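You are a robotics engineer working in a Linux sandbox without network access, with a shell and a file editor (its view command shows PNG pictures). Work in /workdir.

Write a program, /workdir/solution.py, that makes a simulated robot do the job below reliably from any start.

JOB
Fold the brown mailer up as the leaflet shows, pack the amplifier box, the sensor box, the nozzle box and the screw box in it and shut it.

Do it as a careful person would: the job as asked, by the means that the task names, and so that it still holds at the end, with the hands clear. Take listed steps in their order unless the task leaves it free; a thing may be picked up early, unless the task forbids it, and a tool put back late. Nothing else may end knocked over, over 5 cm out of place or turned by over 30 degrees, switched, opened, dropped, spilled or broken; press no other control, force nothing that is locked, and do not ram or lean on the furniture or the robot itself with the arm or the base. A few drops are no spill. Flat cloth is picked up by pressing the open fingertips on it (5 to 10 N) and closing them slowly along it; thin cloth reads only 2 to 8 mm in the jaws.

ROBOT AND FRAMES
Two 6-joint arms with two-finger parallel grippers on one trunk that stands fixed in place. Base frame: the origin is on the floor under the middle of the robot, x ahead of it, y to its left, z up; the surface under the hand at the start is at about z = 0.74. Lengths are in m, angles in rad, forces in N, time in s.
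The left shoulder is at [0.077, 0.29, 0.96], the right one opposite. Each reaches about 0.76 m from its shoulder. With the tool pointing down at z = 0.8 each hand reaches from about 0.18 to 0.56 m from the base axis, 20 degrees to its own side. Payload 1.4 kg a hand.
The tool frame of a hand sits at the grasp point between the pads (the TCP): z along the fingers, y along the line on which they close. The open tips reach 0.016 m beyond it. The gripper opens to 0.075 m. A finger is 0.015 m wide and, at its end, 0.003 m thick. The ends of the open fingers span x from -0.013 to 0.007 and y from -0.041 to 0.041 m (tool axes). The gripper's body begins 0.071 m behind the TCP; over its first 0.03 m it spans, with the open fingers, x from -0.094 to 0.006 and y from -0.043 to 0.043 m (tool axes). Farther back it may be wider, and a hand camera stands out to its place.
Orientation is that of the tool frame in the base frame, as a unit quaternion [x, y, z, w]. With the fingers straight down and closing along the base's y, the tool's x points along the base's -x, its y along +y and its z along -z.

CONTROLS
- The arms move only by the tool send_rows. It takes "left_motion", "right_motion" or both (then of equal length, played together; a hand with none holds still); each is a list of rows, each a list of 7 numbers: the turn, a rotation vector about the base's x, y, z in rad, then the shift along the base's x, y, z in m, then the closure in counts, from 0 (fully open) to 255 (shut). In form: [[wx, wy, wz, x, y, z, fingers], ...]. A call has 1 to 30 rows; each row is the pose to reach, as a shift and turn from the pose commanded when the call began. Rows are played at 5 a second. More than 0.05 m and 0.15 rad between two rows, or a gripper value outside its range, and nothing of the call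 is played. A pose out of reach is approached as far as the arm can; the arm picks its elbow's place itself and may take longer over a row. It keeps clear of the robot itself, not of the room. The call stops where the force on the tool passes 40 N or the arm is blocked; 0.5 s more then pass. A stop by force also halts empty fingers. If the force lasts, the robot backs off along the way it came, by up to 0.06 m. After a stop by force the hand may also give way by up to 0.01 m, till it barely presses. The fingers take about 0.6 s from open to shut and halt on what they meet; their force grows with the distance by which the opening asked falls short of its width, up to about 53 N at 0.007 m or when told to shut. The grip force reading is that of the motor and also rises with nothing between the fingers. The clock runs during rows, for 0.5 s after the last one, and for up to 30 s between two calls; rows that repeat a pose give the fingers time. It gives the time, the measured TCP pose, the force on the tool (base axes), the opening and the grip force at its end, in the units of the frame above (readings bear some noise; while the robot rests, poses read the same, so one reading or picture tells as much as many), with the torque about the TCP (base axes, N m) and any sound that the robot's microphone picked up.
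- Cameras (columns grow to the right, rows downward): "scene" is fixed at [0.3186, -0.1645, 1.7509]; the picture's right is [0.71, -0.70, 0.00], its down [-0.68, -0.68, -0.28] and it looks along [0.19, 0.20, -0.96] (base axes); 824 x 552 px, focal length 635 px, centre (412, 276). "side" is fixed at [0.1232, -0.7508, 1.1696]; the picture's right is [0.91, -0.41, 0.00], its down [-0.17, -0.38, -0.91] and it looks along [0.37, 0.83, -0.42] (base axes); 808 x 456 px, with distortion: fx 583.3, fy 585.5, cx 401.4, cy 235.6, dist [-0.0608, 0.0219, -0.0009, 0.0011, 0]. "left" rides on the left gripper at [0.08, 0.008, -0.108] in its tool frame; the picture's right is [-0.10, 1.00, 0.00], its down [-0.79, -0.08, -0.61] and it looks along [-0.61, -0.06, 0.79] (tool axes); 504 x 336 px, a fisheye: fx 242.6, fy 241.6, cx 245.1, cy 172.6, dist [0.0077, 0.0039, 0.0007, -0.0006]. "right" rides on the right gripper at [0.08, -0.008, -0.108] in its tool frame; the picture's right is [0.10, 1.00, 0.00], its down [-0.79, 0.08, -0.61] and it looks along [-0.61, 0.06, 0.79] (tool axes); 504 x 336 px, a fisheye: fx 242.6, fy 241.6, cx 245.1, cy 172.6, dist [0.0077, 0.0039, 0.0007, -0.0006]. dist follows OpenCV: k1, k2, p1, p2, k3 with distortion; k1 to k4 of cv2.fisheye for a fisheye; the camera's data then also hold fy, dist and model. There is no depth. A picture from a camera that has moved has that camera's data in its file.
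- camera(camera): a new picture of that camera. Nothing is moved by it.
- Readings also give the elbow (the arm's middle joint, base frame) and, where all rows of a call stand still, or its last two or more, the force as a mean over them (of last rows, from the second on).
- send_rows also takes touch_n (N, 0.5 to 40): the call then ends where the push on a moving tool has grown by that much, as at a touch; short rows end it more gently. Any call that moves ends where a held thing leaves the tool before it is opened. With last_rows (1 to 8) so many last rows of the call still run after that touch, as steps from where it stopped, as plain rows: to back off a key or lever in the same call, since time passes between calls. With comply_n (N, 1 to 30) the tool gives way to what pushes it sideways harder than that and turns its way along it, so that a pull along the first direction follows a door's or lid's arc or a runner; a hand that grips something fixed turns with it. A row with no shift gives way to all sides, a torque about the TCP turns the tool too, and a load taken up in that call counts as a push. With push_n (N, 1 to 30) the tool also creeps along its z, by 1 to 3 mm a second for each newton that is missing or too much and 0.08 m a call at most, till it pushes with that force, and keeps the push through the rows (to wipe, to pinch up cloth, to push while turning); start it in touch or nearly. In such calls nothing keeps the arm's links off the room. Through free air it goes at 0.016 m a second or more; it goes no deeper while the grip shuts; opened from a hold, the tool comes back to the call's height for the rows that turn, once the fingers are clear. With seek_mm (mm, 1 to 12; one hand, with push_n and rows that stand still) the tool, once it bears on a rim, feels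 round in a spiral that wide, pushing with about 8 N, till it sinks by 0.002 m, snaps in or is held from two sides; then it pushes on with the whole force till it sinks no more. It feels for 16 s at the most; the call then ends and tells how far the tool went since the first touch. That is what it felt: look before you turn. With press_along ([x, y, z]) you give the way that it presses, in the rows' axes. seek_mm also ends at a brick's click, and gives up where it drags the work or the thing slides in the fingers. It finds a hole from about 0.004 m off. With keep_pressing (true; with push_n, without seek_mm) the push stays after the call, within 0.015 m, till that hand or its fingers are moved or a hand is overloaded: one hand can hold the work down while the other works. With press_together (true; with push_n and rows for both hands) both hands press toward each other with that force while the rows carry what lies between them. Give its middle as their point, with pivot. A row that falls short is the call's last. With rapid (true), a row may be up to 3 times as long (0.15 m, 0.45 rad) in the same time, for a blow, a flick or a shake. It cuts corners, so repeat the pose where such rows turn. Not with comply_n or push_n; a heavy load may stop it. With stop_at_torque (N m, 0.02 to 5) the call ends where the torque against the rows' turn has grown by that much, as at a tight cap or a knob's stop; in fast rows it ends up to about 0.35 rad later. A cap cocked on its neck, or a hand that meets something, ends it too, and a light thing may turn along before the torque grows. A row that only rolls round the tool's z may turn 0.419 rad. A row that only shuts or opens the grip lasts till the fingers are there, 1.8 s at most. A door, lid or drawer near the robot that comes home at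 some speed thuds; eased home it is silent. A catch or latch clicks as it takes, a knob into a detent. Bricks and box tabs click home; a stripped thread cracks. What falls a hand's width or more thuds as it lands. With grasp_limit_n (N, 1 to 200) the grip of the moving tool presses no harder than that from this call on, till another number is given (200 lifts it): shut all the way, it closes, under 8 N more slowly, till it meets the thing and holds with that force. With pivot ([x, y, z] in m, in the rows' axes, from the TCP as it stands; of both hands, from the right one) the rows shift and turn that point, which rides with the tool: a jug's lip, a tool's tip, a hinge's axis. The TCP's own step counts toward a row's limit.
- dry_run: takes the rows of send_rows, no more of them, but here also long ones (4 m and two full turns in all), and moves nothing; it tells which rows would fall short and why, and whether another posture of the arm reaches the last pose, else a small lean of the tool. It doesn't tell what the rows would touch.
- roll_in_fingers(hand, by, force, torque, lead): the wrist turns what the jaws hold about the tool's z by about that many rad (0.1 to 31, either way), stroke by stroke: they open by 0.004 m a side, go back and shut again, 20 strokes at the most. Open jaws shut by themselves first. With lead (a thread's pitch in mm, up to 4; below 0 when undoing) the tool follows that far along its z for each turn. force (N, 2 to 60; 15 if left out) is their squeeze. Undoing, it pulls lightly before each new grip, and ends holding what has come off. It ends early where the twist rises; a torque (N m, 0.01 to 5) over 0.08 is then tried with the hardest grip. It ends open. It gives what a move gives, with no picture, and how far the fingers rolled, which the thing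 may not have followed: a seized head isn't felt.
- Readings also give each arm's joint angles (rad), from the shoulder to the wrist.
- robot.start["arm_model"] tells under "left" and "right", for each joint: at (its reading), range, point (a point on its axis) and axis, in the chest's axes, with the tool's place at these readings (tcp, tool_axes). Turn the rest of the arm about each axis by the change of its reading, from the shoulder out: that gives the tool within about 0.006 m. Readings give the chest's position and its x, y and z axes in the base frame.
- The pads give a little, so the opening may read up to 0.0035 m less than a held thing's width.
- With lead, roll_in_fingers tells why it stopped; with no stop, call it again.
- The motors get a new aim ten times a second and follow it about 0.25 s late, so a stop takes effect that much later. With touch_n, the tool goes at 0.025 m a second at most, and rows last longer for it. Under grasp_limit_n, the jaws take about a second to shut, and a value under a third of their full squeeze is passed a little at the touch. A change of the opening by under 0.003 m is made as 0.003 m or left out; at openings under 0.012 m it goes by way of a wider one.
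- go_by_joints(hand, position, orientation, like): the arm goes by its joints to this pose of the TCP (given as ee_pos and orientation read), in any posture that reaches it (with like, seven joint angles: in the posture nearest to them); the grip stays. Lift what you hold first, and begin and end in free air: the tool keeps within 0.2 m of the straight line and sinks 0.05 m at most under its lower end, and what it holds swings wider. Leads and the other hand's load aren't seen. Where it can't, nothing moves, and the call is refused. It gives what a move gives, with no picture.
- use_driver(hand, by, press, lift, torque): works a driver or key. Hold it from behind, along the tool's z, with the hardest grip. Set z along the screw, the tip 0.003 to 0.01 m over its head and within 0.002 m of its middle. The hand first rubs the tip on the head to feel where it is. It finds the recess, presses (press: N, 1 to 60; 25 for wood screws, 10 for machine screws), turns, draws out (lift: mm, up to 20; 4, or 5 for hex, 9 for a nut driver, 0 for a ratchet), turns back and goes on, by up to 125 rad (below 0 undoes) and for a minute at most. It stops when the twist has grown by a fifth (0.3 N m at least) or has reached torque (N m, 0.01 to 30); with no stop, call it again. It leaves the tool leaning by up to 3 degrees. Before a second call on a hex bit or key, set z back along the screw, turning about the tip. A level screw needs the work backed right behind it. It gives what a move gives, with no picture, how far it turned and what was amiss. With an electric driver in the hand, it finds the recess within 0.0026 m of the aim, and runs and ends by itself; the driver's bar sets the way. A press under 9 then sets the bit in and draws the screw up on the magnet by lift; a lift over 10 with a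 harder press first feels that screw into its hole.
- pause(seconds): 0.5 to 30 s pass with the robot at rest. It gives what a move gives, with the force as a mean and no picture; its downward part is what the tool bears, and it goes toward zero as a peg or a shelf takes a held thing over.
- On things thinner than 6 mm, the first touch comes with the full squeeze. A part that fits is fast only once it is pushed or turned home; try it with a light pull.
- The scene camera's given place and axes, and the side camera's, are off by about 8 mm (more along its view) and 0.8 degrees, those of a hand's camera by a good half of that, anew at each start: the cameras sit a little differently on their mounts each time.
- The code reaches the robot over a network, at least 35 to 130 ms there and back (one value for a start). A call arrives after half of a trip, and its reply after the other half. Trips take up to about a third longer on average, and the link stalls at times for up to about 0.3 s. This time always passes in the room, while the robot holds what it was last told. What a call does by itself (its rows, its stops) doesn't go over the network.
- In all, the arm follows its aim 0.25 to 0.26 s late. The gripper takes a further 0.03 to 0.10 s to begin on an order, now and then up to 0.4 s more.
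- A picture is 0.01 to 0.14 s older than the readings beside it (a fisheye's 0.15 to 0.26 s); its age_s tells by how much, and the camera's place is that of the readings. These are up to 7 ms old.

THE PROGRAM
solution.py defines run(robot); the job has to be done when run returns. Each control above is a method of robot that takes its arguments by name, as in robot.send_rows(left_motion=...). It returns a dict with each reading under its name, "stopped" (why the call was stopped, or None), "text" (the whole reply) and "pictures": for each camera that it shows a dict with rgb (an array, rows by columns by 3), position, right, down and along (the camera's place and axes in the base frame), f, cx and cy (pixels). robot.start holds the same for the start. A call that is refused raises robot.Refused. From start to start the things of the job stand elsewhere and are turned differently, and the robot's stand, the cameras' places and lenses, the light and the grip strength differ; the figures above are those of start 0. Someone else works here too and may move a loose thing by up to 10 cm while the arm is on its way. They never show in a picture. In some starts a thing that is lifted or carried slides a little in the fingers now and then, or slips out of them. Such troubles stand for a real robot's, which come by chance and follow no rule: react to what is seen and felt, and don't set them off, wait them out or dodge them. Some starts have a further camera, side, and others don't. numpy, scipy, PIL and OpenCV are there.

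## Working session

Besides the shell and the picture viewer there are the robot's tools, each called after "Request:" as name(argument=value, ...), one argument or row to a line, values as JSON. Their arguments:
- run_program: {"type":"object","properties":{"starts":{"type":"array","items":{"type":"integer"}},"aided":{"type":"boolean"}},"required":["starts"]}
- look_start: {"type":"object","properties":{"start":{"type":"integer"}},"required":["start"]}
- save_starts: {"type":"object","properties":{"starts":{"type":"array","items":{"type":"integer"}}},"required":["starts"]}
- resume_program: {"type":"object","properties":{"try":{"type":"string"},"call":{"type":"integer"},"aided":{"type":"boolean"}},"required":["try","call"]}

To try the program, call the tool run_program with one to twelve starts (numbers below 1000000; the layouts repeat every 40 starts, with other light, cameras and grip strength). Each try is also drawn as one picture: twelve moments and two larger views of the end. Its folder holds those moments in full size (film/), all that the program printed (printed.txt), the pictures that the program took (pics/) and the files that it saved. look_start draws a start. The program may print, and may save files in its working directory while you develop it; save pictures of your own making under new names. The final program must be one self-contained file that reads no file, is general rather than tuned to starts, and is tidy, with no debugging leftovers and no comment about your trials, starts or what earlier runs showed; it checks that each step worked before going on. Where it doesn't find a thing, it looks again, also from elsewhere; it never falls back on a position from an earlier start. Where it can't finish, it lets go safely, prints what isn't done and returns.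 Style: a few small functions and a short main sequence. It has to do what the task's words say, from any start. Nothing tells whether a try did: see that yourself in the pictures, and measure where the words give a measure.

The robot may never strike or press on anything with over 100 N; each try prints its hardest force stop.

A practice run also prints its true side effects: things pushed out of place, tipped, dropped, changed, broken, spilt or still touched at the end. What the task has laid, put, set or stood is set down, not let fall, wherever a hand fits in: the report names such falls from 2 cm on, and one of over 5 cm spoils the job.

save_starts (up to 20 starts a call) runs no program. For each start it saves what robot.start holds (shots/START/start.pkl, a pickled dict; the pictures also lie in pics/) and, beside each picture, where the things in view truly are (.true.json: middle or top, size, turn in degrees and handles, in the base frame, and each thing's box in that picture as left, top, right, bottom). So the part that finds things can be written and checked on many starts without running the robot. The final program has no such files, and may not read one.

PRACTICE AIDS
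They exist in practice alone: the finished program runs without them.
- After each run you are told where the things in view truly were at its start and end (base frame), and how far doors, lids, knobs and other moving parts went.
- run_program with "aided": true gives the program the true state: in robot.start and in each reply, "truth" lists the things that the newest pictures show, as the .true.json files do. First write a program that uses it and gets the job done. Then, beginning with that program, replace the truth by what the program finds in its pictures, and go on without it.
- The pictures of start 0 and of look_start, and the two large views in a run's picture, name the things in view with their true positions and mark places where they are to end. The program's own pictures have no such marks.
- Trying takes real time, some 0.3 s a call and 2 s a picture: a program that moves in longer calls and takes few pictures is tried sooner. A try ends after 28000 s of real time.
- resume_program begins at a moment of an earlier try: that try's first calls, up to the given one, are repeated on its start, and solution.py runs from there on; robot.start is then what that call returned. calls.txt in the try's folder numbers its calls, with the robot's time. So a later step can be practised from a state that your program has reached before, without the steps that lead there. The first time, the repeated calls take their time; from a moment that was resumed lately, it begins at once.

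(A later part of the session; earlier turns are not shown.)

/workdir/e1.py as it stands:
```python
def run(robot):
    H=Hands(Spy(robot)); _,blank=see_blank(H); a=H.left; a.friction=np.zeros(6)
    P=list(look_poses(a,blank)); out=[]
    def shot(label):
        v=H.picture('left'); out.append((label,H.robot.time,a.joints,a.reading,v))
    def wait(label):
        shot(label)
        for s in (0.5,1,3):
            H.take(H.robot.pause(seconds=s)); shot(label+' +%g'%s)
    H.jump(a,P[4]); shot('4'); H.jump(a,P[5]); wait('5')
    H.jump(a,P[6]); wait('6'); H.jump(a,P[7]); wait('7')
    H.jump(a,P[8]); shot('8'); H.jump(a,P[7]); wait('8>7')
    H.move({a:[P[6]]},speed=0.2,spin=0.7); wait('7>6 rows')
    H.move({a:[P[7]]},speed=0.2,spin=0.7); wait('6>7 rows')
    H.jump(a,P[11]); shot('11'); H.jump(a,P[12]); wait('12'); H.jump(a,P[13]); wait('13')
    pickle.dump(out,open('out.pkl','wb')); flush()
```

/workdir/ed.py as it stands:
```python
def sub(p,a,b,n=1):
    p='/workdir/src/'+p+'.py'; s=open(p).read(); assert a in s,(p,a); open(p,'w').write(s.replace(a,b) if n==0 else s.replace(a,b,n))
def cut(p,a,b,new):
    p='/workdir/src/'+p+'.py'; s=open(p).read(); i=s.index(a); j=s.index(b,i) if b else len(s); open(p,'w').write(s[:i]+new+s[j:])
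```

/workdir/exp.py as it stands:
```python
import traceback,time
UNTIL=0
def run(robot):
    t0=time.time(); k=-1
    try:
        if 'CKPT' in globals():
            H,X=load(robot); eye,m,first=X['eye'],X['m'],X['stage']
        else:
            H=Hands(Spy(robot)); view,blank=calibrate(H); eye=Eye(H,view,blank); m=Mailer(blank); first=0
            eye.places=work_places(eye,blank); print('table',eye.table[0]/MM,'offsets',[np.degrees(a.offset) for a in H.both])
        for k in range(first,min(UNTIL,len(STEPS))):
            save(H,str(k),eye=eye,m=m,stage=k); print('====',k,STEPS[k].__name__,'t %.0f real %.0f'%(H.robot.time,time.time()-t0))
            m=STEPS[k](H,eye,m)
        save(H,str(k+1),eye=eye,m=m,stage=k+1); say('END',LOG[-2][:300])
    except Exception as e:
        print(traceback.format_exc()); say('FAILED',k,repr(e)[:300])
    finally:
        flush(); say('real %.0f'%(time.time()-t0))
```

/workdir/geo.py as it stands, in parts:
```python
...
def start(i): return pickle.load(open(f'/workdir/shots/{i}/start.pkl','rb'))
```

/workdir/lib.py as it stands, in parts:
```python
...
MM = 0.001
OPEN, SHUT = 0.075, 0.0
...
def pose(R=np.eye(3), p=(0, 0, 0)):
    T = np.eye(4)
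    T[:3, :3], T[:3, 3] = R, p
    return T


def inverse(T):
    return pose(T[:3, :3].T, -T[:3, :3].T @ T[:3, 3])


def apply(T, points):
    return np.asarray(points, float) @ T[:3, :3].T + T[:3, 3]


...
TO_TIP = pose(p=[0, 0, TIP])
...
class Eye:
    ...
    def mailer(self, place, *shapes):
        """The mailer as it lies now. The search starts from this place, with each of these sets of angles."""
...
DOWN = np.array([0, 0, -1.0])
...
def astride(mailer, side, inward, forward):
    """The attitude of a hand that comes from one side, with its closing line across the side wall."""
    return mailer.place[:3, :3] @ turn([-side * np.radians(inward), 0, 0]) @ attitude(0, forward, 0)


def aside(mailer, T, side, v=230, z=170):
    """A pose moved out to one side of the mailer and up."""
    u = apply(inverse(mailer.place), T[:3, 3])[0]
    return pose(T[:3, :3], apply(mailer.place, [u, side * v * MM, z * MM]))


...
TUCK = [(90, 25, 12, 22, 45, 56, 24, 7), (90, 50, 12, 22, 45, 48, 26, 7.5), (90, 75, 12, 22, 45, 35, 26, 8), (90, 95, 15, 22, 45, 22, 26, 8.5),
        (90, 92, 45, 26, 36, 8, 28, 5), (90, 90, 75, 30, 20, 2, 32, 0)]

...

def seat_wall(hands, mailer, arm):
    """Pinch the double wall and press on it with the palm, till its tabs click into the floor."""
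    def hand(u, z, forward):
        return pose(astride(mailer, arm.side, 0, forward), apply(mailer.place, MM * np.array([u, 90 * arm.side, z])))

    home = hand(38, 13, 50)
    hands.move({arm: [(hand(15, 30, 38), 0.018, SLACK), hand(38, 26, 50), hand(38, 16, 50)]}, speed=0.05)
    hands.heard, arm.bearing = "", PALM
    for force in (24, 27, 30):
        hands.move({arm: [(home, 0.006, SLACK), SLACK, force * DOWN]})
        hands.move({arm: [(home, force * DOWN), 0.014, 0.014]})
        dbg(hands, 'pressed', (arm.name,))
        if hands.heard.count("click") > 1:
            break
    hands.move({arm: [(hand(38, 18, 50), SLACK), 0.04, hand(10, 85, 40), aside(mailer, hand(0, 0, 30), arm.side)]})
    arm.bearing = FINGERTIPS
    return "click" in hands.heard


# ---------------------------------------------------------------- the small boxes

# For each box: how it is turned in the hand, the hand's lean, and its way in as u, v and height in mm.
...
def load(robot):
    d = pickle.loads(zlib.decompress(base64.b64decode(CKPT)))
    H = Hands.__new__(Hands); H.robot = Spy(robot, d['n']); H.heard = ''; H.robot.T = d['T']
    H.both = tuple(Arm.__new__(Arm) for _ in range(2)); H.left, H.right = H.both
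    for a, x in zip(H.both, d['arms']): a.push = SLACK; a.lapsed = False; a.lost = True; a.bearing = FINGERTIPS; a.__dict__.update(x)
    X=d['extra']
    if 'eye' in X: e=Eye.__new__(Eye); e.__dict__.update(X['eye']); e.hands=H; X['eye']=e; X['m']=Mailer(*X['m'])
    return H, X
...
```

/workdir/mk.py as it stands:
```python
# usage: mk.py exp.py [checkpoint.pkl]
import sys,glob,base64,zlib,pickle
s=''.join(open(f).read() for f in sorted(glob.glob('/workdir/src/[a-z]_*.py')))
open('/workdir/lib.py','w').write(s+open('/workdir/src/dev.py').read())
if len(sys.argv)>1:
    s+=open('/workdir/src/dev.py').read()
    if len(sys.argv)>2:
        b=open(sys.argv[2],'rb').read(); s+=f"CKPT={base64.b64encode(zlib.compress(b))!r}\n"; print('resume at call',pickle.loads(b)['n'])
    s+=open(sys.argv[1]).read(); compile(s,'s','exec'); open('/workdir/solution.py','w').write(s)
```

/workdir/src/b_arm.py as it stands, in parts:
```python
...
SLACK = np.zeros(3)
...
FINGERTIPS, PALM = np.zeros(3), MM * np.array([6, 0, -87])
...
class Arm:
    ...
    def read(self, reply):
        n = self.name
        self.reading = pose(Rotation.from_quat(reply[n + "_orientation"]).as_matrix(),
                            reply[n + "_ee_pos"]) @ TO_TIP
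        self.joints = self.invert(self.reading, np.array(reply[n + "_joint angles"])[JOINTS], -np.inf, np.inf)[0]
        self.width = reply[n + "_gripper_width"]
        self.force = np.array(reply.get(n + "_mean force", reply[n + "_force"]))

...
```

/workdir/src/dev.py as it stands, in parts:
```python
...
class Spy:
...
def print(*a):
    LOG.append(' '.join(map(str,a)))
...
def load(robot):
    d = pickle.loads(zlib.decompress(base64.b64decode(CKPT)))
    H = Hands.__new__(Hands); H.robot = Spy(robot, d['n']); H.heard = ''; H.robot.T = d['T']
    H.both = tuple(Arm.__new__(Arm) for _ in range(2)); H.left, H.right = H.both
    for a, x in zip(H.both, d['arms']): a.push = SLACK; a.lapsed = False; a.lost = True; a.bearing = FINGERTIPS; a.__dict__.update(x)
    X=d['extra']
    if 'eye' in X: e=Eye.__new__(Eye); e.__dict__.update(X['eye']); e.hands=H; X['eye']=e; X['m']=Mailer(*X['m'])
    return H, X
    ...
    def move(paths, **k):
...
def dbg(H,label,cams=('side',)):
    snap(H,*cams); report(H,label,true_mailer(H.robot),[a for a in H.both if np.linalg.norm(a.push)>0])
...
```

```bash
cd /workdir; cat src/g_fold.py
```

```text
# ---------------------------------------------------------------- folding

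DOWN = np.array([0, 0, -1.0])


def at(frame, x, y, z, yaw=0, lean=0, toward=0, pad=0.0):
    """A hand's pose in a frame, in mm and degrees. With pad, the place is that of the point so
    far along the closing line, as a rule one fingertip."""
    return frame @ pose(attitude(yaw, lean, toward), MM * np.array([x, y, z])) @ pose(p=[0, -pad * MM, 0])


def along(frame, *force):
    return frame[:3, :3] @ np.array(force, float)


def polar(radius, degrees):
    return radius * np.cos(np.radians(degrees)), radius * np.sin(np.radians(degrees))


def turned(frame, degrees):
    return frame @ pose(turn([0, 0, np.radians(degrees)]))


def above(T, height):
    return shifted(T, [0, 0, height * MM])


def landing(T):
    """The last centimetre of a way down, in steps short enough for a soft touch."""
    return [above(T, height) for height in (14, 11, 8, 5, 2.5, 0)]


def edge_lift(R, side, shapes, panel, spot, hinge, squeeze, opening=OPEN):
    """The path on which an open hand's outer pad bears on a flat panel's edge and carries it up.
    shapes are the mailers that it passes through."""
    def hand(shape, out=0.0):
        return pose(R, shape.point(panel, *spot) + out * MM * shape.outward(panel) - R[:, 1] * side * opening / 2)

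    first, inward = shapes[0], -shapes[0].outward(panel)
    path = [(above(hand(first, 7), 50), opening), *landing(hand(first, 7)), 3 * DOWN,
            (hand(first), 0.6 * squeeze * inward + 3 * DOWN), (hand(first, -2), squeeze * inward + 2 * DOWN)]
    path += [(hand(shape, -2), squeeze * unit((hinge - shape.point(panel, *spot)) * [1, 1, 0.6]))
             for shape in shapes[1:]]
    return path + [SLACK, hand(shapes[3], 25)]


def run_paths(hands, paths, speed=0.07):
    """Go to the paths' beginnings briskly and follow them with care."""
    return (hands.travel({arm: path[:1] for arm, path in paths.items()})
            or hands.move({arm: path[1:] for arm, path in paths.items()}, speed=speed))


def press_path(T, push):
    return [(above(T, 70), SHUT), *landing(T), push]


def drag(hands, points, places, force=5):
    """Press each hand's shut fingers on a point of the mailer and take it through these places."""
    paths = {}
    for arm, point in points.items():
        R = attitude(-90 * arm.side, 20, -90 * arm.side)
        track = [pose(R, apply(place, np.r_[point, CARD + MM])) for place in places]
        down = np.array([0, 0, -force])
        paths[arm] = [(above(track[0], 70), SHUT), *landing(track[0]), down]
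        paths[arm] += [(B, down + 0.55 * force * unit(B[:3, 3] - A[:3, 3])) for A, B in zip(track, track[1:])]
        paths[arm] += [track[-1], down, SLACK, above(track[-1], 70)]
    hands.travel({arm: path[:1] for arm, path in paths.items()})
    hands.move({arm: path[1:] for arm, path in paths.items()}, speed=0.08)


SPOTS = MM * np.array([(u, side * v) for u, v in ((-83, 115), (83, 115), (0, 135), (0, 180), (175, 105), (240, 50))
                       for side in (1, -1)])


def stroke(hands, mailer, goal, near, force=7):
    """Drag the flat blank toward a goal, turning it by 50 degrees at most. The fingers hold best
    on small panels far from the middle."""
    share = min(1, np.radians(50) / (gap(mailer, goal)[1] + 1e-9))
    places = [between(mailer, goal, t) for t in np.linspace(0, share, 7)]
    tracks = np.array([apply(place, np.c_[SPOTS, np.zeros(len(SPOTS))]) for place in places])
    beyond = np.maximum(0, near - tracks[..., 0].min(0)) + np.maximum(0, tracks[..., 0].max(0) - 0.56)
    points = {arm: SPOTS[np.argmax((arm.side * tracks[..., 1]).min(0) - 10 * beyond)] for arm in hands.both}
    drag(hands, points, places, force)
    return places[4]


def touch(shape, panel, spot, R, force=0, drag=0):
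    """A waypoint on which shut fingers push a panel on, sliding toward its crease if there is drag."""
    return pose(R, shape.point(panel, *spot)), force * (shape.normal(panel) - drag * shape.outward(panel))


def back_off(T, by):
    return T @ pose(p=[0, 0, -by * MM])


# ---------------------------------------------------------------- back and front wall, lid to one side

RISE = [(50, 60, 7, 0), (70, 60, 7, 0), (90, 58, 7.5, 0), (110, 54, 8, 0.2), (130, 46, 8, 0.45)]
FLATTEN = [(140, 27, 13, 0.45), (147, 22, 22, 0.45)]
EASE = [(138, 27, 6, 0.45), (125, 35, 2, 0.45), (105, 45, 0, 0), (80, 55, 0, 0), (55, 58, 0, 0)]


def lid_and_front_hand(hands, mailer):
    return (hands.left, hands.right) if mailer.place[1, 0] > 0 else (hands.right, hands.left)


def facing(mailer, yaw, lean, toward):
    """A hand's attitude, counted from the mailer's axis that points away from the robot."""
    return turned(mailer.place, -90 * np.sign(mailer.place[1, 0]))[:3, :3] @ attitude(yaw, lean, toward)


def inward(mailer, arm, lean):
    return facing(mailer, 0, lean, -90 * arm.side)


def wall_arc(mailer, arm, wall, spot, rows):
    return [touch(mailer.bent({wall: angle}), wall, spot, inward(mailer, arm, lean), force, drag)
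            for angle, lean, force, drag in rows]


def flatten_wall(hands, mailer, arm, wall, spot):
    """Press a wall down and keep it there till its crease has set."""
    hands.move({arm: wall_arc(mailer, arm, wall, spot, FLATTEN)}, speed=0.04)
    hands.robot.pause(seconds=20)
    dbg(hands, 'flat')
    hands.move({arm: wall_arc(mailer, arm, wall, spot, EASE)}, speed=0.07)
    hands.move({arm: [back_off(arm.goal, 60), shifted(back_off(arm.goal, 60), [0, 0.12 * arm.side, 0])]}, speed=0.15)


def swing_lid(hands, mailer, arm):
    """Raise the tuck flap's edge off the table, take the flap and swing the lid and back wall up by it."""
    shapes = [mailer.bent({"back": min(0.3 * a, 5), "lid": a - min(0.3 * a, 5), "flap": min(0.3 * a, 7)})
              for a in (0, 3, 7, 12, 18, 24, 30, 36, 40)]
    path = edge_lift(inward(mailer, arm, 7), arm.side, shapes, "flap", (270, 0), mailer.point("back", 54, 0, 1.5), 10.5)
    run_paths(hands, {arm: path[:10]})
    hands.move({arm: path[10:]}, speed=0.1)
    dbg(hands, 'lifted')
    R = inward(mailer, arm, 60)
    ready, under = (pose(R, mailer.point("floor", u, 0, 6) - arm.side * R[:, 1] * 0.0275) for u in (290, 242))
    hands.move({arm: [(above(ready, 45), 0.055), above(ready, 15)]})
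    hands.move({arm: [ready, under]}, speed=0.04)

    def swung(back, lid, force=1):
        shape = mailer.bent({"back": back, "lid": lid})
        return (pose(inward(mailer, arm, max(18, 90 - back - lid)), shape.point("flap", 237, 0, 1.5)),
                force * (3 * shape.normal("flap") + 2 * shape.outward("flap")))

    hands.move({arm: [(swung(8, 12)[0], 0.015), SHUT, swung(10, 14, 0), swung(25, 15), swung(45, 15), swung(75, 12)]}, speed=0.1)
    dbg(hands, 'swung')
    hands.move({arm: [swung(45, 12, 0), 0.05, back_off(swung(45, 12)[0], 70)]})


def fold_back(hands, mailer):
    arm, holder = lid_and_front_hand(hands, mailer)
    u = mailer.place[:3, 0]
    R = inward(mailer, holder, 58)
    run_paths(hands, {holder: press_path(pose(R, mailer.point("floor", -10, 0, 4)), 15 * DOWN + 5 * u)})
    swing_lid(hands, mailer, arm)
    dbg(hands, 'let go')
    hands.move({arm: [(wall_arc(mailer, arm, "back", (304, 0), [(25, 50, 0, 0)])[0][0], SHUT),
                      *wall_arc(mailer, arm, "back", (224, 0), [(10, 60, 0, 0)]),
                      *wall_arc(mailer, arm, "back", (109, 0), [(28, 60, 0, 0)])]}, speed=0.15)
    hands.move({arm: wall_arc(mailer, arm, "back", (104, 0), RISE + [(138, 30, 15, 0.45)])})
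    dbg(hands, '138')
    shape = mailer.bent({"back": 138})
    hands.move({holder: [SLACK, back_off(holder.goal, 90),
                         *[touch(shape.bent({"lid": a}), "lid", (207, 0), R, 0) for a in (10,)],
                         *[touch(shape.bent({"lid": a}), "lid", (207, 0), R, 0)[0] for a in (-15,)],
                         (touch(shape.bent({"lid": -40}), "lid", (207, 0), R, 0)[0], -2.5 * shape.bent({"lid": -40}).normal("lid"))]})
    hands.robot.pause(seconds=10)
    dbg(hands, 'lid back')
    hands.move({holder: [(back_off(holder.goal, 170), SLACK)]})
    flatten_wall(hands, mailer, arm, "back", (104, 0))
    park(hands)


def fold_front(hands, mailer, look):
    lifter, arm = lid_and_front_hand(hands, mailer)
    spot = lambda r: (-54 - r, -30 * lifter.side)
    slope = 90 - mailer.angles["back"] - mailer.angles["lid"]
    grip = pose(turn(mailer.place[:3, 1] * np.radians(slope)) @ facing(mailer, 0, 10, 0), mailer.point("flap", 240, 0, 1.5))
    hands.travel({lifter: [(above(back_off(grip, 50), 20), OPEN)],
                arm: [(wall_arc(mailer, arm, "front", spot(110), [(25, 60, 0, 0)])[0][0], SHUT)]})
    hands.move({lifter: [grip, SHUT, grip, above(grip, 70)]})
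    dbg(hands, 'lifted')
    hands.move({arm: wall_arc(mailer, arm, "front", spot(80), [(4, 60, 0, 0)])
                + wall_arc(mailer, arm, "front", spot(30), [(10, 60, 0, 0)])}, speed=0.08)
    hands.move({lifter: [above(grip, 4), 0.03, OPEN, back_off(grip, 60)]})
    dbg(hands, 'propped')
    mailer = look(mailer)
    hold = pose(facing(mailer, 0, 25, 0), mailer.point("floor", 9, 10 * lifter.side, 4))
    hands.move({lifter: [(above(hold, 230), SHUT), above(hold, 30)]})
    hands.move({lifter: [above(hold, 24), above(hold, 20), above(hold, 17), *landing(hold), 17 * DOWN]}, speed=0.07)
    dbg(hands, 'held')
    mailer = look(mailer)
    hands.move({arm: wall_arc(mailer, arm, "front", spot(46), [(15, 60, 3, 0), (25, 60, 6, 0), (37, 60, 7, 0)] + RISE + [(139, 44, 13, 0.45)])}, speed=0.07)
    dbg(hands, '130')
    hands.move({lifter: [SLACK, above(lifter.goal, 230)]})
    flatten_wall(hands, mailer, arm, "front", spot(51))
    park(hands)


def turn_upright(hands, mailer, place):
    """Lift the mailer by its tuck flap and set it down at this place."""
    arm = lid_and_front_hand(hands, mailer)[0]

    def grip(share):
        shape = Mailer(between(mailer.place, place, share), mailer.angles)
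        return shape.frame("flap") @ pose(turn([0, np.radians(87), 0]) @ attitude(-90 * arm.side, 67, -90 * arm.side),
                                          MM * np.array([243, 40 * arm.side, 1.5]))

    hands.travel({arm: [(above(back_off(grip(0), 30), 50), OPEN)]})
    hands.move({arm: [grip(0), SHUT, grip(0), *[above(grip(share), 55) for share in (0, 0.33, 0.66, 1)],
                      above(grip(1), 3), 0.03, OPEN, above(back_off(grip(1), 60), 40)]})
    park(hands)
```

```bash
cd /workdir; cat lg.py; for s in 0 1 5 8; do python3 lg.py 085 $s 6 7 | grep -v "left tip.*w 4[01]\.\|left tip.*w 39\|right tip.*w 4[01]\.\|right tip.*w 39" | cut -c1-170; done
```

```text
# usage: lg.py RUN start from_stage [to_stage]: condensed log
import sys,re
run,st,a=sys.argv[1:4]; b=sys.argv[4] if len(sys.argv)>4 else a; k=-1
for l in open(f'/workdir/runs/{run}_start{st}/log.txt'):
    if l.startswith('===='): k=int(l.split()[1])
    if int(a)<=k<=int(b) and not l.startswith(('checkpoint',)):
        l=re.sub(r' (?:[LR](?:fe|be|o)|F|B)=(?:8[89]|9[012])(?:/(?:8[89]|9[012]))?\??(?= |$)','',l.rstrip())
        if k>=8 : l=re.sub(r' [LR][ti]=\S+','',l)
        if k>8: l=re.sub(r' (amp|sen|noz|scr)\(\S+','',l)
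        print(re.sub(r' +',' ',l)[:210])
==== 6 roll_right t 523 real 831
[201] lifted: Rfe=93? Ro=10 Rt=6 Ri=18 Lbe=87 Rbe=85? lid=-25 flap=-2? | ([0.419, 0.008, 0.741], 1.0, 0)
[204] tucked: Rt=98 Ri=62 Lbe=87 lid=-25? flap=-2? | ([0.42, 0.006, 0.741], 1.0, 0)
 TXT 206 ['heard: click, click']
 STOP 207 send_rows stopped in row 3 (left hand): the force on the tool passed its limit at 40
[208] pressed: Rt=81 Ri=98 Lbe=87 lid=-25? flap=-2? | ([0.436, 0.007, 0.742], 9.0, 0)
[214] SEE q0.99 [435.8 -7.2] 6.6 err [ 3.8 -15.2] -2.4 lid=-24/-25? Lbe=90/87? Rt=90/81 Ri=90/98?
==== 7 roll_left t 602 real 920
[223] lifted: Lt=5 Lo=13 Li=17 Rt=81 Ri=98 Lbe=87? lid=-25 flap=-2? | ([0.432, 0.009, 0.741], 9.0, 0)
[226] tucked: Lt=22 Li=135 Rt=81 Ri=98 lid=-25? flap=-2? | ([0.432, 0.011, 0.741], 9.0, 0)
[230] pressed: Lt=70 Li=106 Rt=81 Ri=98 lid=-25? flap=-2? | ([0.438, 0.013, 0.741], 5.0, 0)
 left tip [15.7 77.6 7.1] goal [31.6 71.1 13. ] F [-5.2 0.1 33.9] w 14.3 g 1.3 rot 3.4
 TXT 232 ['heard: click, click']
[233] pressed: Lt=93 Li=88 Rt=81 Ri=98 lid=-25? flap=-2? | ([0.439, 0.013, 0.741], 5.0, 0)
 left tip [15.1 79.2 4.9] goal [30.6 71.2 13. ] F [-5.4 -0.3 33.8] w 14.5 g 0.5 rot 3.9
[237] SEE q0.99 [441.9 -3.2] 2.3 err [ 4.9 -15.2] -1.7 lid=-22/-25? Lt=90/92 Rt=90/81 Li=90/88? Ri=90/98?
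==== 6 roll_right t 550 real 850
[204] lifted: Ro=10 Rt=17 Ri=8 lid=-23 flap=-1? | ([0.409, 0.002, 0.741], 1.0, 0)
[207] tucked: Rt=70 Ri=94 lid=-23? flap=-1? | ([0.409, 0.002, 0.741], 1.0, 0)
 TXT 210 ['heard: click, click']
[211] pressed: Rt=91 Ri=89 lid=-23? flap=-1? | ([0.409, 0.002, 0.741], 1.0, 0)
 right tip [ 24.7 -94.5 4.2] goal [ 35.3 -90.1 13. ] F [-1. 1.9 26.4] w 13.6 g 0.1 rot 2.0
[215] SEE q0.94 [406.9 -0.7] 0.1 err [-2.1 -2.7] -0.9 lid=-21/-23? Rt=90/91 Ri=90/88?
==== 7 roll_left t 631 real 948
[224] lifted: Lt=17 Lo=10 Li=5 Rt=91 Ri=88 lid=-23 flap=-1? | ([0.409, 0.002, 0.741], 1.0, 0)
[227] tucked: Lt=98 Li=63 Rt=91 Ri=88 lid=-24? flap=-1? | ([0.409, 0.004, 0.741], 1.0, 0)
 STOP 229 send_rows stopped in row 8 (left hand): the force on the tool passed its limit at 40
 TXT 229 ['heard: click, click']
 STOP 230 send_rows stopped in row 8 (left hand): the force on the tool passed its limit at 42
[231] pressed: Lt=83 Li=97 Rt=91? Ri=88 lid=-24? flap=-1? | ([0.438, -0.003, 0.742], -5.0, 0)
[237] SEE q0.93 [427. -8.7] -6.5 err [-2. -2.7] -1.5 lid=-22/-23? Lt=90/83? Rt=90/91 Li=90/96? Ri=90/89
==== 6 roll_right t 508 real 768
[193] lifted: Ri=14 Rt=7 Ro=11 Rbe=86? lid=-25 flap=-1? | ([0.41, 0.001, 0.741], 1.0, 0)
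[196] tucked: Ri=80 Rt=82 lid=-25? flap=-1? | ([0.411, 0.0, 0.741], 1.0, 0)
[200] pressed: Ri=109 Rt=70 lid=-25? flap=-1? | ([0.415, -0.001, 0.741], 4.0, 0)
 right tip [ 30.3 -97.2 4.3] goal [ 40.2 -91.9 13. ] F [-0.8 0.3 26.8] w 13.6 g 0.0 rot 2.2
 TXT 202 ['heard: click, click']
[203] pressed: Ri=87 Rt=92 lid=-25? flap=-1? | ([0.415, -0.001, 0.741], 4.0, 0)
 right tip [ 31. -96.8 2.8] goal [ 40.2 -91.9 13. ] F [-0.9 0.6 28.5] w 13.9 g 0.0 rot 2.0
[207] SEE q0.95 [425.5 -5.1] 3.0 err [10.5 -4.1] -1.0 lid=-22/-25? Rt=90/92 Ri=90/87
==== 7 roll_left t 590 real 864
[216] lifted: Lt=11 Lo=13 Li=7 Ri=88 Rt=92 lid=-25? flap=-1? | ([0.415, -0.001, 0.741], 4.0, 0)
[219] tucked: Lt=97 Li=64 Ri=88 Rt=92? lid=-25? flap=-1? | ([0.415, 0.001, 0.741], 4.0, 0)
 TXT 221 ['heard: click, click']
 STOP 222 send_rows stopped in row 3 (left hand): the force on the tool passed its limit at 40
[223] pressed: Lt=83 Li=96 Ri=88 Rt=92? lid=-25? flap=-1? | ([0.431, 0.001, 0.742], -4.0, 0)
[229] SEE q0.94 [438.5 -4.2] -4.2 err [11.5 -4.2] -0.2 lid=-23/-25? Lt=90/83 Rt=90/91 Li=90/96? Ri=90/88
==== 6 roll_right t 527 real 795
[211] lifted: Ri=7 Rt=11 Ro=11 lid=-23 flap=-2? Rbe=86? | ([0.405, -0.004, 0.741], 1.0, 0)
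[214] tucked: Ri=56 Rt=99 lid=-23? flap=-2? | ([0.405, -0.004, 0.741], 1.0, 0)
 TXT 216 ['heard: click, click']
 STOP 217 send_rows stopped in row 3 (right hand): the force on the tool passed its limit at 40
[218] pressed: Ri=95 Rt=84 lid=-23? flap=-2? | ([0.421, -0.002, 0.742], 8.0, 0)
[224] SEE q0.99 [416.5 1.7] 7.1 err [-1.5 2.7] 0.1 lid=-22/-23? Rt=90/85 Ri=90/94?
==== 7 roll_left t 606 real 876
[233] lifted: Lt=8 Li=8 Lo=13 Ri=94 Rt=85 lid=-23? flap=-2? | ([0.418, 0.0, 0.741], 7.0, 0)
[236] tucked: Lt=87 Li=74 Ri=94 Rt=85 lid=-23? flap=-2? | ([0.418, 0.001, 0.741], 6.0, 0)
 STOP 237 send_rows stopped in row 6 (left hand): the held thing left the tool; the commanded p
 TXT 240 ['heard: click, click']
[241] pressed: Lt=92 Li=88 Ri=94 Rt=85? lid=-23? flap=-2? | ([0.42, 0.006, 0.741], 3.0, 0)
 left tip [14.1 94. 4.5] goal [27.6 88.4 13. ] F [-2.7 -1.3 24.7] w 13.9 g 0.0 rot 2.5
[247] SEE q0.99 [417.7 7.9] 4.1 err [-1.3 2.9] 1.1 lid=-22/-23? Lt=90/92 Rt=90/85 Li=90/88 Ri=90/94?
```

```bash
cd /workdir; python3 - <<'E'
from ed import *
cut('h_sides','def seat_wall',None,'''def seat_wall(hands, mailer, arm):
    """Pinch the double wall and press on it with the palm, till its tabs click into the floor."""
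    def hand(u, z, forward):
        return pose(astride(mailer, arm.side, 0, forward), apply(mailer.place, MM * np.array([u, 90 * arm.side, z])))

    home, force = hand(42, 15, 52), 15
    hands.move({arm: [(hand(15, 30, 38), 0.018, SLACK), hand(42, 28, 52), hand(42, 19, 52)]}, speed=0.05)
    hands.heard, arm.bearing = "", PALM
    hands.move({arm: [SHUT, SLACK]})
    dbg(hands, 'pinched', (arm.name,))
    for grip in (7, 7, 7, 4, 12):
        hands.move({arm: [(home, force * DOWN), home, home, home]}, grasp_limit_n=grip)
        dbg(hands, 'pressed %.0f' % force, (arm.name,))
        if hands.heard.count("click") > 1:
            break
        force += np.clip(35 - np.linalg.norm(arm.force), -5, 8)
    hands.move({arm: [0.014, (hand(42, 20, 52), SLACK), 0.04, hand(10, 85, 40), aside(mailer, hand(0, 0, 30), arm.side)]},
               grasp_limit_n=200)
    arm.bearing = FINGERTIPS
    return "click" in hands.heard
''')
s=open('src/dev.py').read()
s=s.replace("a.__dict__.update(x)\n    X=","a.__dict__.update(x); a.base=a.base if a.base.ndim==2 else pose(p=a.base)\n    X=")
open('src/dev.py','w').write(s)
E
sed -i 's/^UNTIL=.*/UNTIL=7/' exp.py; python3 mk.py exp.py runs/085_start6/ck_6.pkl; python3 -c "
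import pickle;print(pickle.load(open('runs/085_start4/ck_6.pkl','rb'))['n'])"
```

```text
resume at call 186
190
```

```bash
cd /workdir; cat > mk.py <<'E'
# usage: mk.py exp.py [checkpoint.pkl ...]
import sys,glob,base64,zlib,pickle
s=''.join(open(f).read() for f in sorted(glob.glob('/workdir/src/[a-z]_*.py')))
open('/workdir/lib.py','w').write(s+open('/workdir/src/dev.py').read())
if len(sys.argv)>1:
    s+=open('/workdir/src/dev.py').read()
    if len(sys.argv)>2:
        bs=[open(f,'rb').read() for f in sys.argv[2:]]
        s+=f"CKPT={[base64.b64encode(zlib.compress(b)) for b in bs]!r}\n"; print('resume at call',[pickle.loads(b)['n'] for b in bs])
    s+=open(sys.argv[1]).read(); compile(s,'s','exec'); open('/workdir/solution.py','w').write(s)
E
python3 - <<'E'
s=open('/workdir/src/dev.py').read()
s=s.replace("    d = pickle.loads(zlib.decompress(base64.b64decode(CKPT)))\n","""    d = min((pickle.loads(zlib.decompress(base64.b64decode(c))) for c in CKPT), key=lambda d: sum(
        np.linalg.norm((a['reading']@inverse(TO_TIP))[:3,3]-robot.start[a['name']+'_ee_pos']) for a in d['arms']))
""")
open('/workdir/src/dev.py','w').write(s)
E
python3 mk.py exp.py runs/085_start6/ck_6.pkl runs/085_start4/ck_6.pkl
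```

```text
resume at call [186, 190]
```

Request:
resume_program(
  try="085_start6",
  call=186,
  aided=true,
)

```text
start 6: the program ran to its end; ended at 590 s after 27 calls; force stops 0; side effects: none; picture: runs/088_start6/film.png
truly, at the start (base frame, m): brown mailer middle [0.489, 0.006, 0.741], turned 99.0 degrees; amplifier box middle [0.408, 0.4, 0.749], turned 81.0 degrees; brown mailer inside top [0.485, 0.005, 0.743], turned 99.0 degrees; sensor box middle [0.568, 0.329, 0.749], turned -23.0 degrees; nozzle box middle [0.413, -0.201, 0.749], turned -34.0 degrees; screw box middle [0.649, -0.242, 0.749], turned 148.0 degrees; blue t-shirt middle [0.528, -0.552, 0.73], its own corners (two of the hem, then the upper outer ends) [[0.605, -0.368, 0.722], [0.677, -0.443, 0.722], [0.504, -0.552, 0.733], [0.558, -0.568, 0.729]], the middle of its top edge [0.734, -0.665, 0.732], 29% lying open; brown mailer left lid wing middle [0.342, -0.122, 0.741], turned to 0.0 degrees (shut 90.0, open 0.0); brown mailer left back ear middle [0.426, -0.119, 0.741], turned to 0.0 degrees (shut 90.0, open 0.0); brown mailer left inner wall middle [0.518, -0.179, 0.741], turned to 0.0 degrees (shut 90.0, open 0.0); brown mailer left wall top middle [0.513, -0.147, 0.741], turned to 0.0 degrees (shut 90.0, open 0.0); brown mailer right inner wall middle [0.46, 0.19, 0.741], turned to 0.0 degrees (shut 90.0, open 0.0)
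truly, at the end (base frame, m): brown mailer middle [0.434, -0.003, 0.741], turned -83.0 degrees; amplifier box middle [0.408, 0.4, 0.749], turned 81.0 degrees; brown mailer inside top [0.438, -0.003, 0.743], turned -83.0 degrees; sensor box middle [0.568, 0.329, 0.749], turned -23.0 degrees; nozzle box middle [0.562, -0.251, 0.749], turned -26.0 degrees; screw box middle [0.617, -0.233, 0.749], turned 90.0 degrees; brown mailer left inner wall middle [0.41, 0.182, 0.742], turned to -0.0 degrees (shut 90.0, open 0.0); blue t-shirt middle [0.528, -0.552, 0.73], its own corners (two of the hem, then the upper outer ends) [[0.605, -0.368, 0.722], [0.677, -0.443, 0.722], [0.504, -0.552, 0.733], [0.558, -0.568, 0.729]], the middle of its top edge [0.734, -0.665, 0.732], 29% lying open; brown mailer left wall top middle [0.414, 0.151, 0.742], turned to -0.0 degrees (shut 90.0, open 0.0); brown mailer left outer wall middle [0.418, 0.118, 0.742], turned to 0.6 degrees (shut 90.0, open 0.0); brown mailer left lid wing middle [0.494, 0.109, 0.849], turned to 0.0 degrees (shut 90.0, open 0.0); brown mailer left front ear middle [0.392, 0.081, 0.77], turned to 92.5 degrees (shut 90.0, open 0.0); brown mailer right front ear middle [0.414, -0.096, 0.77], turned to 89.5 degrees (shut 90.0, open 0.0); brown mailer right wall top middle [0.445, -0.093, 0.8], turned to 82.9 degrees (shut 90.0, open 0.0); brown mailer right outer wall middle [0.446, -0.096, 0.771], turned to 89.6 degrees (shut 90.0, open 0.0); brown mailer left back ear middle [0.452, 0.091, 0.769], turned to 87.0 degrees (shut 90.0, open 0.0)
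truly, parts that move: brown mailer left lid wing turns from 90 (shut) to 0 (open) degrees: 0 at the start, 0 to 0.1 on the way, 0 at the end; brown mailer left back ear turns from 90 (shut) to 0 (open) degrees: 0 at the start, -78.7 to 146.3 on the way, 87 at the end; brown mailer left inner wall turns from 90 (shut) to 0 (open) degrees: 0 at the start, 0 to 0 on the way, -0 at the end; brown mailer left wall top turns from 90 (shut) to 0 (open) degrees: 0 at the start, 0 to 0 on the way, -0 at the end; brown mailer right inner wall turns from 90 (shut) to 0 (open) degrees: 0 at the start, 0 to 110 on the way, 96.3 at the end; brown mailer right wall top turns from 90 (shut) to 0 (open) degrees: 0 at the start, 0 to 98.1 on the way, 82.9 at the end; brown mailer right lid wing turns from 90 (shut) to 0 (open) degrees: 0 at the start, 0 to 0.1 on the way, 0.1 at the end; brown mailer right back ear turns from 90 (shut) to 0 (open) degrees: 0 at the start, -78.7 to 146 on the way, 90 at the end
END [213] SEE q0.95 [432.   -1.6] 7.5 err [-2.   1.4] 0.5 F=90/88? B=90/91? lid=-22/-23? Lfe=90/92 Rfe=90/90 Lbe=90/87 Rbe=90/90? Ro=90/90 Rt=90/83 Ri=90/96?
real 78
```

```bash
cd /workdir; python3 lg.py 088 6 6
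```

```text
==== 6 roll_right t 0 real 0
[201] lifted: Lbe=87 Ri=14 Rt=8 Rbe=87? Ro=11 lid=-23 flap=-2? Lfe=93 | ([0.416, -0.006, 0.741], -2.0, 0)
 left tip [-7.1 26.5 1.5] goal [-2.4 28. 4. ] F [ 0.2 4.3 20.5] w 39.8 g 0.0 rot 0.7
[204] tucked: Lbe=87 Ri=62 Rt=98 lid=-23? flap=-2? | ([0.416, -0.008, 0.741], -2.0, 0)
 left tip [-6.9 27.5 1.7] goal [-2.5 30. 4. ] F [-1.3 3.4 19.5] w 40.2 g 0.1 rot 0.9
[207] pinched: Lbe=87 Ri=110 Rt=70 lid=-23? flap=-2? | ([0.436, -0.003, 0.741], 8.0, 0)
 left tip [-11. 26.3 1.8] goal [-17.8 27.8 4. ] F [ 1.2 4.1 18.2] w 39.8 g 0.1 rot 2.1
 TXT 208 ['heard: click, click']
[209] pressed 15: Lbe=87 Ri=98 Rt=83 lid=-23? flap=-2? | ([0.436, -0.003, 0.741], 8.0, 0)
 left tip [-11. 26.2 1.9] goal [-17.8 27.8 4. ] F [ 1.3 3.5 18.3] w 39.8 g 0.1 rot 2.1
 right tip [ 1.8 -90.6 17.9] goal [ 6.9 -91.2 15. ] F [-7.7 -2.7 25.5] w 12.1 g 8.2 rot 2.6
[213] SEE q0.95 [432. -1.6] 7.5 err [-2. 1.4] 0.5 lid=-22/-23? Lbe=90/87 Rt=90/83 Ri=90/96?
```

```bash
cd /workdir; python3 - <<'E'
from ed import *
sub('h_sides',"(90, 92, 45, 26, 36, 8, 28, 5), (90, 90, 75, 30, 20, 2, 32, 0)]","(90, 92, 45, 26, 42, 8, 30, 5)]")
sub('h_sides',"[(hand(15, 30, 38), 0.018, SLACK), hand(42, 28, 52), hand(42, 19, 52)]","[(hand(18, 32, 40), 0.042, SLACK), hand(42, 28, 52), hand(42, 19, 52)]")
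E
sed 's/^UNTIL=.*/UNTIL=7\nHOOK=[r[:3]+(34 if r[3]==22 else r[3],)+r[4:] for r in HOOK]; TUCK=[r[:3]+(34,)+r[4:7]+(r[7]*.8,) for r in TUCK]/' exp.py > e1.py; python3 mk.py e1.py runs/085_start6/ck_6.pkl
```

```text
resume at call [186]
```

Request:
resume_program(
  try="085_start6",
  call=186,
  aided=true,
)

```text
start 6: the program ran to its end; ended at 602 s after 37 calls; force stops 6, the hardest at 45 N; side effects: none; picture: runs/089_start6/film.png
truly, at the start (base frame, m): brown mailer middle [0.489, 0.006, 0.741], turned 99.0 degrees; amplifier box middle [0.408, 0.4, 0.749], turned 81.0 degrees; brown mailer inside top [0.485, 0.005, 0.743], turned 99.0 degrees; sensor box middle [0.568, 0.329, 0.749], turned -23.0 degrees; nozzle box middle [0.413, -0.201, 0.749], turned -34.0 degrees; screw box middle [0.649, -0.242, 0.749], turned 148.0 degrees; blue t-shirt middle [0.528, -0.552, 0.73], its own corners (two of the hem, then the upper outer ends) [[0.605, -0.368, 0.722], [0.677, -0.443, 0.722], [0.504, -0.552, 0.733], [0.558, -0.568, 0.729]], the middle of its top edge [0.734, -0.665, 0.732], 29% lying open; brown mailer left lid wing middle [0.342, -0.122, 0.741], turned to 0.0 degrees (shut 90.0, open 0.0); brown mailer left back ear middle [0.426, -0.119, 0.741], turned to 0.0 degrees (shut 90.0, open 0.0); brown mailer left inner wall middle [0.518, -0.179, 0.741], turned to 0.0 degrees (shut 90.0, open 0.0); brown mailer left wall top middle [0.513, -0.147, 0.741], turned to 0.0 degrees (shut 90.0, open 0.0); brown mailer right inner wall middle [0.46, 0.19, 0.741], turned to 0.0 degrees (shut 90.0, open 0.0)
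truly, at the end (base frame, m): brown mailer middle [0.396, 0.003, 0.741], turned -101.0 degrees; amplifier box middle [0.408, 0.4, 0.749], turned 81.0 degrees; brown mailer inside top [0.4, 0.002, 0.743], turned -101.0 degrees; sensor box middle [0.568, 0.329, 0.749], turned -23.0 degrees; nozzle box middle [0.562, -0.251, 0.749], turned -26.0 degrees; screw box middle [0.617, -0.233, 0.749], turned 90.0 degrees; brown mailer right inner wall middle [0.372, -0.117, 0.82], turned to 10.5 degrees (shut 90.0, open 0.0); brown mailer left inner wall middle [0.432, 0.186, 0.743], turned to -0.0 degrees (shut 90.0, open 0.0); brown mailer right wall top middle [0.37, -0.125, 0.789], turned to 46.1 degrees (shut 90.0, open 0.0); blue t-shirt middle [0.528, -0.552, 0.73], its own corners (two of the hem, then the upper outer ends) [[0.605, -0.368, 0.722], [0.677, -0.443, 0.722], [0.504, -0.552, 0.733], [0.558, -0.568, 0.729]], the middle of its top edge [0.734, -0.665, 0.732], 29% lying open; brown mailer left wall top middle [0.425, 0.155, 0.742], turned to -0.1 degrees (shut 90.0, open 0.0); brown mailer right outer wall middle [0.374, -0.107, 0.764], turned to 49.6 degrees (shut 90.0, open 0.0); brown mailer left front ear middle [0.384, 0.096, 0.768], turned to 92.3 degrees (shut 90.0, open 0.0); brown mailer left outer wall middle [0.419, 0.123, 0.742], turned to 0.7 degrees (shut 90.0, open 0.0); brown mailer right lid wing middle [0.479, -0.119, 0.837], turned to 0.1 degrees (shut 90.0, open 0.0); brown mailer right front ear middle [0.35, -0.08, 0.768], turned to 88.9 degrees (shut 90.0, open 0.0)
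truly, parts that move: brown mailer left lid wing turns from 90 (shut) to 0 (open) degrees: 0 at the start, 0 to 0 on the way, 0 at the end; brown mailer left back ear turns from 90 (shut) to 0 (open) degrees: 0 at the start, 0 to 87.2 on the way, 86.9 at the end; brown mailer left inner wall turns from 90 (shut) to 0 (open) degrees: 0 at the start, 0 to 0 on the way, -0 at the end; brown mailer left wall top turns from 90 (shut) to 0 (open) degrees: 0 at the start, -0.1 to 0 on the way, -0.1 at the end; brown mailer right inner wall turns from 90 (shut) to 0 (open) degrees: 0 at the start, 0 to 23.2 on the way, 10.5 at the end; brown mailer right wall top turns from 90 (shut) to 0 (open) degrees: 0.3 at the start, 0.3 to 79.1 on the way, 46.1 at the end; brown mailer left front ear turns from 90 (shut) to 0 (open) degrees: 92.6 at the start, 92.3 to 92.6 on the way, 92.3 at the end; brown mailer right front ear turns from 90 (shut) to 0 (open) degrees: 89.1 at the start, 88.9 to 92.5 on the way, 88.9 at the end
FAILED 6 Failed('the right wall has not clicked in')
real 106
```

```bash
cd /workdir; python3 lg.py 089 6 6 | grep -v "left tip"
```

```text
==== 6 roll_right t 0 real 0
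[201] lifted: Lbe=87 Ri=6 Rt=16 Rbe=87? Ro=10 lid=-23 flap=-2? Lfe=93 | ([0.416, -0.006, 0.741], -2.0, 0)
[204] tucked: Lbe=87 Ri=22 Rt=64 lid=-23? flap=-2? Lfe=93 | ([0.416, -0.006, 0.741], -2.0, 0)
 right tip [ -3.6 -73.8 60.5] goal [ 0.4 -79. 32.7] F [-14. -3.8 24.9] w 41.0 g 0.0 rot 1.6
 STOP 205 send_rows stopped in row 4 (right hand): the force on the tool passed its limit at 40
[207] pinched: Lbe=87 Ri=17 Rt=72 Ro=86 lid=-23? flap=-2? | ([0.419, -0.005, 0.741], 0.0, 0)
 STOP 208 send_rows stopped in row 3 (right hand): the force on the tool passed its limit at 40
[209] pressed 15: Lbe=87 Ri=16 Rt=74 Ro=84 lid=-23? flap=-2? | ([0.421, -0.005, 0.741], 0.0, 0)
 STOP 210 send_rows stopped in row 6 (right hand): the force on the tool passed its limit at 40
[211] pressed 23: Lbe=87 Ri=16 Rt=79 Ro=83 lid=-23? flap=-2? | ([0.424, -0.004, 0.741], 2.0, 0)
 STOP 212 send_rows stopped in row 11 (right hand): the force on the tool passed its limit at 4
[213] pressed 31: Lbe=87 Ri=15 Rt=73 Ro=78 lid=-27 flap=-2? | ([0.424, -0.002, 0.742], 3.0, 0)
 STOP 214 send_rows stopped in row 10 (right hand): the force on the tool passed its limit at 4
[215] pressed 39: Lbe=87 Ri=16 Rt=77 Rbe=87 Ro=71 B=79 lid=-26 flap=-2? | ([0.423, -0.001, 0.741], 2.0, 0)
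 STOP 216 send_rows stopped in row 10 (right hand): the force on the tool passed its limit at 4
[217] pressed 47: Lbe=87 Ri=17 Rt=77 Rbe=87 Ro=67 B=76 lid=-25 flap=-2? | ([0.421, 0.0, 0.742], 2.0, 0)
[223] SEE q0.93 [394.4 2.2] -10.4 err [-1.6 -0.8] 0.6 B=76/73? lid=-28/-24? Lbe=86/87? Rbe=91/87? Ro=52/50 Rt=90/46 Ri=90/10
Traceback (most recent call last):
 File "solution.py", line 1780, in run
 m=STEPS[k](H,eye,m)
 File "solution.py", line 1609, in roll_right
 return roll_side(hands, eye, mailer, hands.right, {})
 File "solution.py", line 1604, in roll_side
 raise Failed(f"the {arm.name} wall has not clicked in")
<run_path>.Failed: the right wall has not clicked in
```

```bash
cd /workdir; python3 - <<'E'
from ed import *
sub('h_sides','''        hands.move({arm: [(home, force * DOWN), home, home, home]}, grasp_limit_n=grip)
        dbg(hands, 'pressed %.0f' % force, (arm.name,))
        if hands.heard.count("click") > 1:
            break
        force += np.clip(35 - np.linalg.norm(arm.force), -5, 8)
''','''        stopped = hands.move({arm: [(home, force * DOWN), home, home, home]}, grasp_limit_n=grip)
        dbg(hands, 'pressed %.0f' % force, (arm.name,))
        if hands.heard.count("click") > 1:
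            break
        force += -4 if stopped else np.clip(36 - np.linalg.norm(arm.force), -4, 8)
''')
E
sed 's/^UNTIL=.*/UNTIL=7\nHOOK=[r[:3]+(36 if r[3]==22 else r[3],r[4]*1.3)+r[5:] for r in HOOK]; TUCK=[r[:3]+(36,60)+r[5:7]+(r[7]*.75,) for r in TUCK]/' exp.py > e1.py; python3 mk.py e1.py runs/085_start6/ck_6.pkl
```

```text
resume at call [186]
```

Request:
resume_program(
  try="085_start6",
  call=186,
  aided=true,
)

```text
start 6: the program ran to its end; ended at 591 s after 27 calls; force stops 0; side effects: none; picture: runs/090_start6/film.png
truly, at the start (base frame, m): brown mailer middle [0.489, 0.006, 0.741], turned 99.0 degrees; amplifier box middle [0.408, 0.4, 0.749], turned 81.0 degrees; brown mailer inside top [0.485, 0.005, 0.743], turned 99.0 degrees; sensor box middle [0.568, 0.329, 0.749], turned -23.0 degrees; nozzle box middle [0.413, -0.201, 0.749], turned -34.0 degrees; screw box middle [0.649, -0.242, 0.749], turned 148.0 degrees; blue t-shirt middle [0.528, -0.552, 0.73], its own corners (two of the hem, then the upper outer ends) [[0.605, -0.368, 0.722], [0.677, -0.443, 0.722], [0.504, -0.552, 0.733], [0.558, -0.568, 0.729]], the middle of its top edge [0.734, -0.665, 0.732], 29% lying open; brown mailer left lid wing middle [0.342, -0.122, 0.741], turned to 0.0 degrees (shut 90.0, open 0.0); brown mailer left back ear middle [0.426, -0.119, 0.741], turned to 0.0 degrees (shut 90.0, open 0.0); brown mailer left inner wall middle [0.518, -0.179, 0.741], turned to 0.0 degrees (shut 90.0, open 0.0); brown mailer left wall top middle [0.513, -0.147, 0.741], turned to 0.0 degrees (shut 90.0, open 0.0); brown mailer right inner wall middle [0.46, 0.19, 0.741], turned to 0.0 degrees (shut 90.0, open 0.0)
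truly, at the end (base frame, m): brown mailer middle [0.416, -0.006, 0.741], turned -92.0 degrees; amplifier box middle [0.408, 0.4, 0.749], turned 81.0 degrees; brown mailer inside top [0.42, -0.006, 0.743], turned -92.0 degrees; sensor box middle [0.568, 0.329, 0.749], turned -23.0 degrees; nozzle box middle [0.562, -0.251, 0.749], turned -26.0 degrees; screw box middle [0.617, -0.233, 0.749], turned 90.0 degrees; brown mailer left inner wall middle [0.421, 0.181, 0.742], turned to -0.0 degrees (shut 90.0, open 0.0); blue t-shirt middle [0.528, -0.552, 0.73], its own corners (two of the hem, then the upper outer ends) [[0.605, -0.368, 0.722], [0.677, -0.443, 0.722], [0.504, -0.552, 0.733], [0.558, -0.568, 0.729]], the middle of its top edge [0.734, -0.665, 0.732], 29% lying open; brown mailer left wall top middle [0.421, 0.149, 0.742], turned to -0.0 degrees (shut 90.0, open 0.0); brown mailer right wall top middle [0.414, -0.096, 0.8], turned to 89.8 degrees (shut 90.0, open 0.0); brown mailer right front ear middle [0.384, -0.095, 0.769], turned to 89.5 degrees (shut 90.0, open 0.0); brown mailer right lid wing middle [0.486, -0.111, 0.849], turned to 0.1 degrees (shut 90.0, open 0.0); brown mailer left outer wall middle [0.42, 0.116, 0.742], turned to 0.3 degrees (shut 90.0, open 0.0); brown mailer left front ear middle [0.389, 0.084, 0.769], turned to 92.6 degrees (shut 90.0, open 0.0); brown mailer right outer wall middle [0.414, -0.1, 0.771], turned to 89.5 degrees (shut 90.0, open 0.0); brown mailer right inner wall middle [0.414, -0.092, 0.771], turned to 89.5 degrees (shut 90.0, open 0.0)
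truly, parts that move: brown mailer left lid wing turns from 90 (shut) to 0 (open) degrees: 0 at the start, 0 to 0 on the way, 0 at the end; brown mailer left back ear turns from 90 (shut) to 0 (open) degrees: 0 at the start, 0 to 87.2 on the way, 87.1 at the end; brown mailer left inner wall turns from 90 (shut) to 0 (open) degrees: 0 at the start, 0 to 0 on the way, -0 at the end; brown mailer left wall top turns from 90 (shut) to 0 (open) degrees: 0 at the start, 0 to 0 on the way, -0 at the end; brown mailer right inner wall turns from 90 (shut) to 0 (open) degrees: 0 at the start, 0 to 109.9 on the way, 89.5 at the end; brown mailer right wall top turns from 90 (shut) to 0 (open) degrees: 0.3 at the start, 0.3 to 98.2 on the way, 89.8 at the end; brown mailer left front ear turns from 90 (shut) to 0 (open) degrees: 92.6 at the start, 92.6 to 92.7 on the way, 92.6 at the end; brown mailer right front ear turns from 90 (shut) to 0 (open) degrees: 89.1 at the start, 89.1 to 89.7 on the way, 89.5 at the end
END [213] SEE q0.95 [414.3  -4.8] -1.3 err [-1.7  1.2] 0.7 F=90/91? B=91/91? lid=-23/-23? Lfe=90/93 Rfe=90/90 Lbe=90/87? Rbe=90/90? Ro=90/90 Rt=90/90 Ri=90/90
real 80
```

```bash
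cd /workdir; python3 lg.py 090 6 6 | grep -v "left tip" | head -20
```

```text
==== 6 roll_right t 0 real 0
[201] lifted: Lbe=87 Ri=6 Rt=16 Rbe=87? Ro=10 lid=-23 flap=-2? Lfe=93 | ([0.416, -0.006, 0.741], -2.0, 0)
[204] tucked: Lbe=87 Ri=52 Rt=98 lid=-23? flap=-2? Lfe=93 | ([0.416, -0.006, 0.741], -2.0, 0)
 right tip [ -5.5 -96. 24.5] goal [ 0.6 -86.5 30. ] F [-0.2 1.7 1.1] w 58.9 g 0.9 rot 2.0
[207] pinched: Lbe=87 Ri=110 Rt=70 lid=-23? flap=-2? Lfe=93 | ([0.416, -0.006, 0.741], -2.0, 0)
 TXT 208 ['heard: click, click']
[209] pressed 15: Lbe=87 Ri=98 Rt=82 lid=-23? flap=-2? Lfe=93 | ([0.416, -0.006, 0.741], -2.0, 0)
 right tip [ 40.8 -89. 15. ] goal [ 42.5 -84.9 15. ] F [-2.1 -0.2 18.5] w 9.4 g 5.0 rot 1.6
[213] SEE q0.95 [414.3 -4.8] -1.3 err [-1.7 1.2] 0.7 lid=-23/-23? Lfe=90/93 Lbe=90/87? Rt=90/90 Ri=90/90
```

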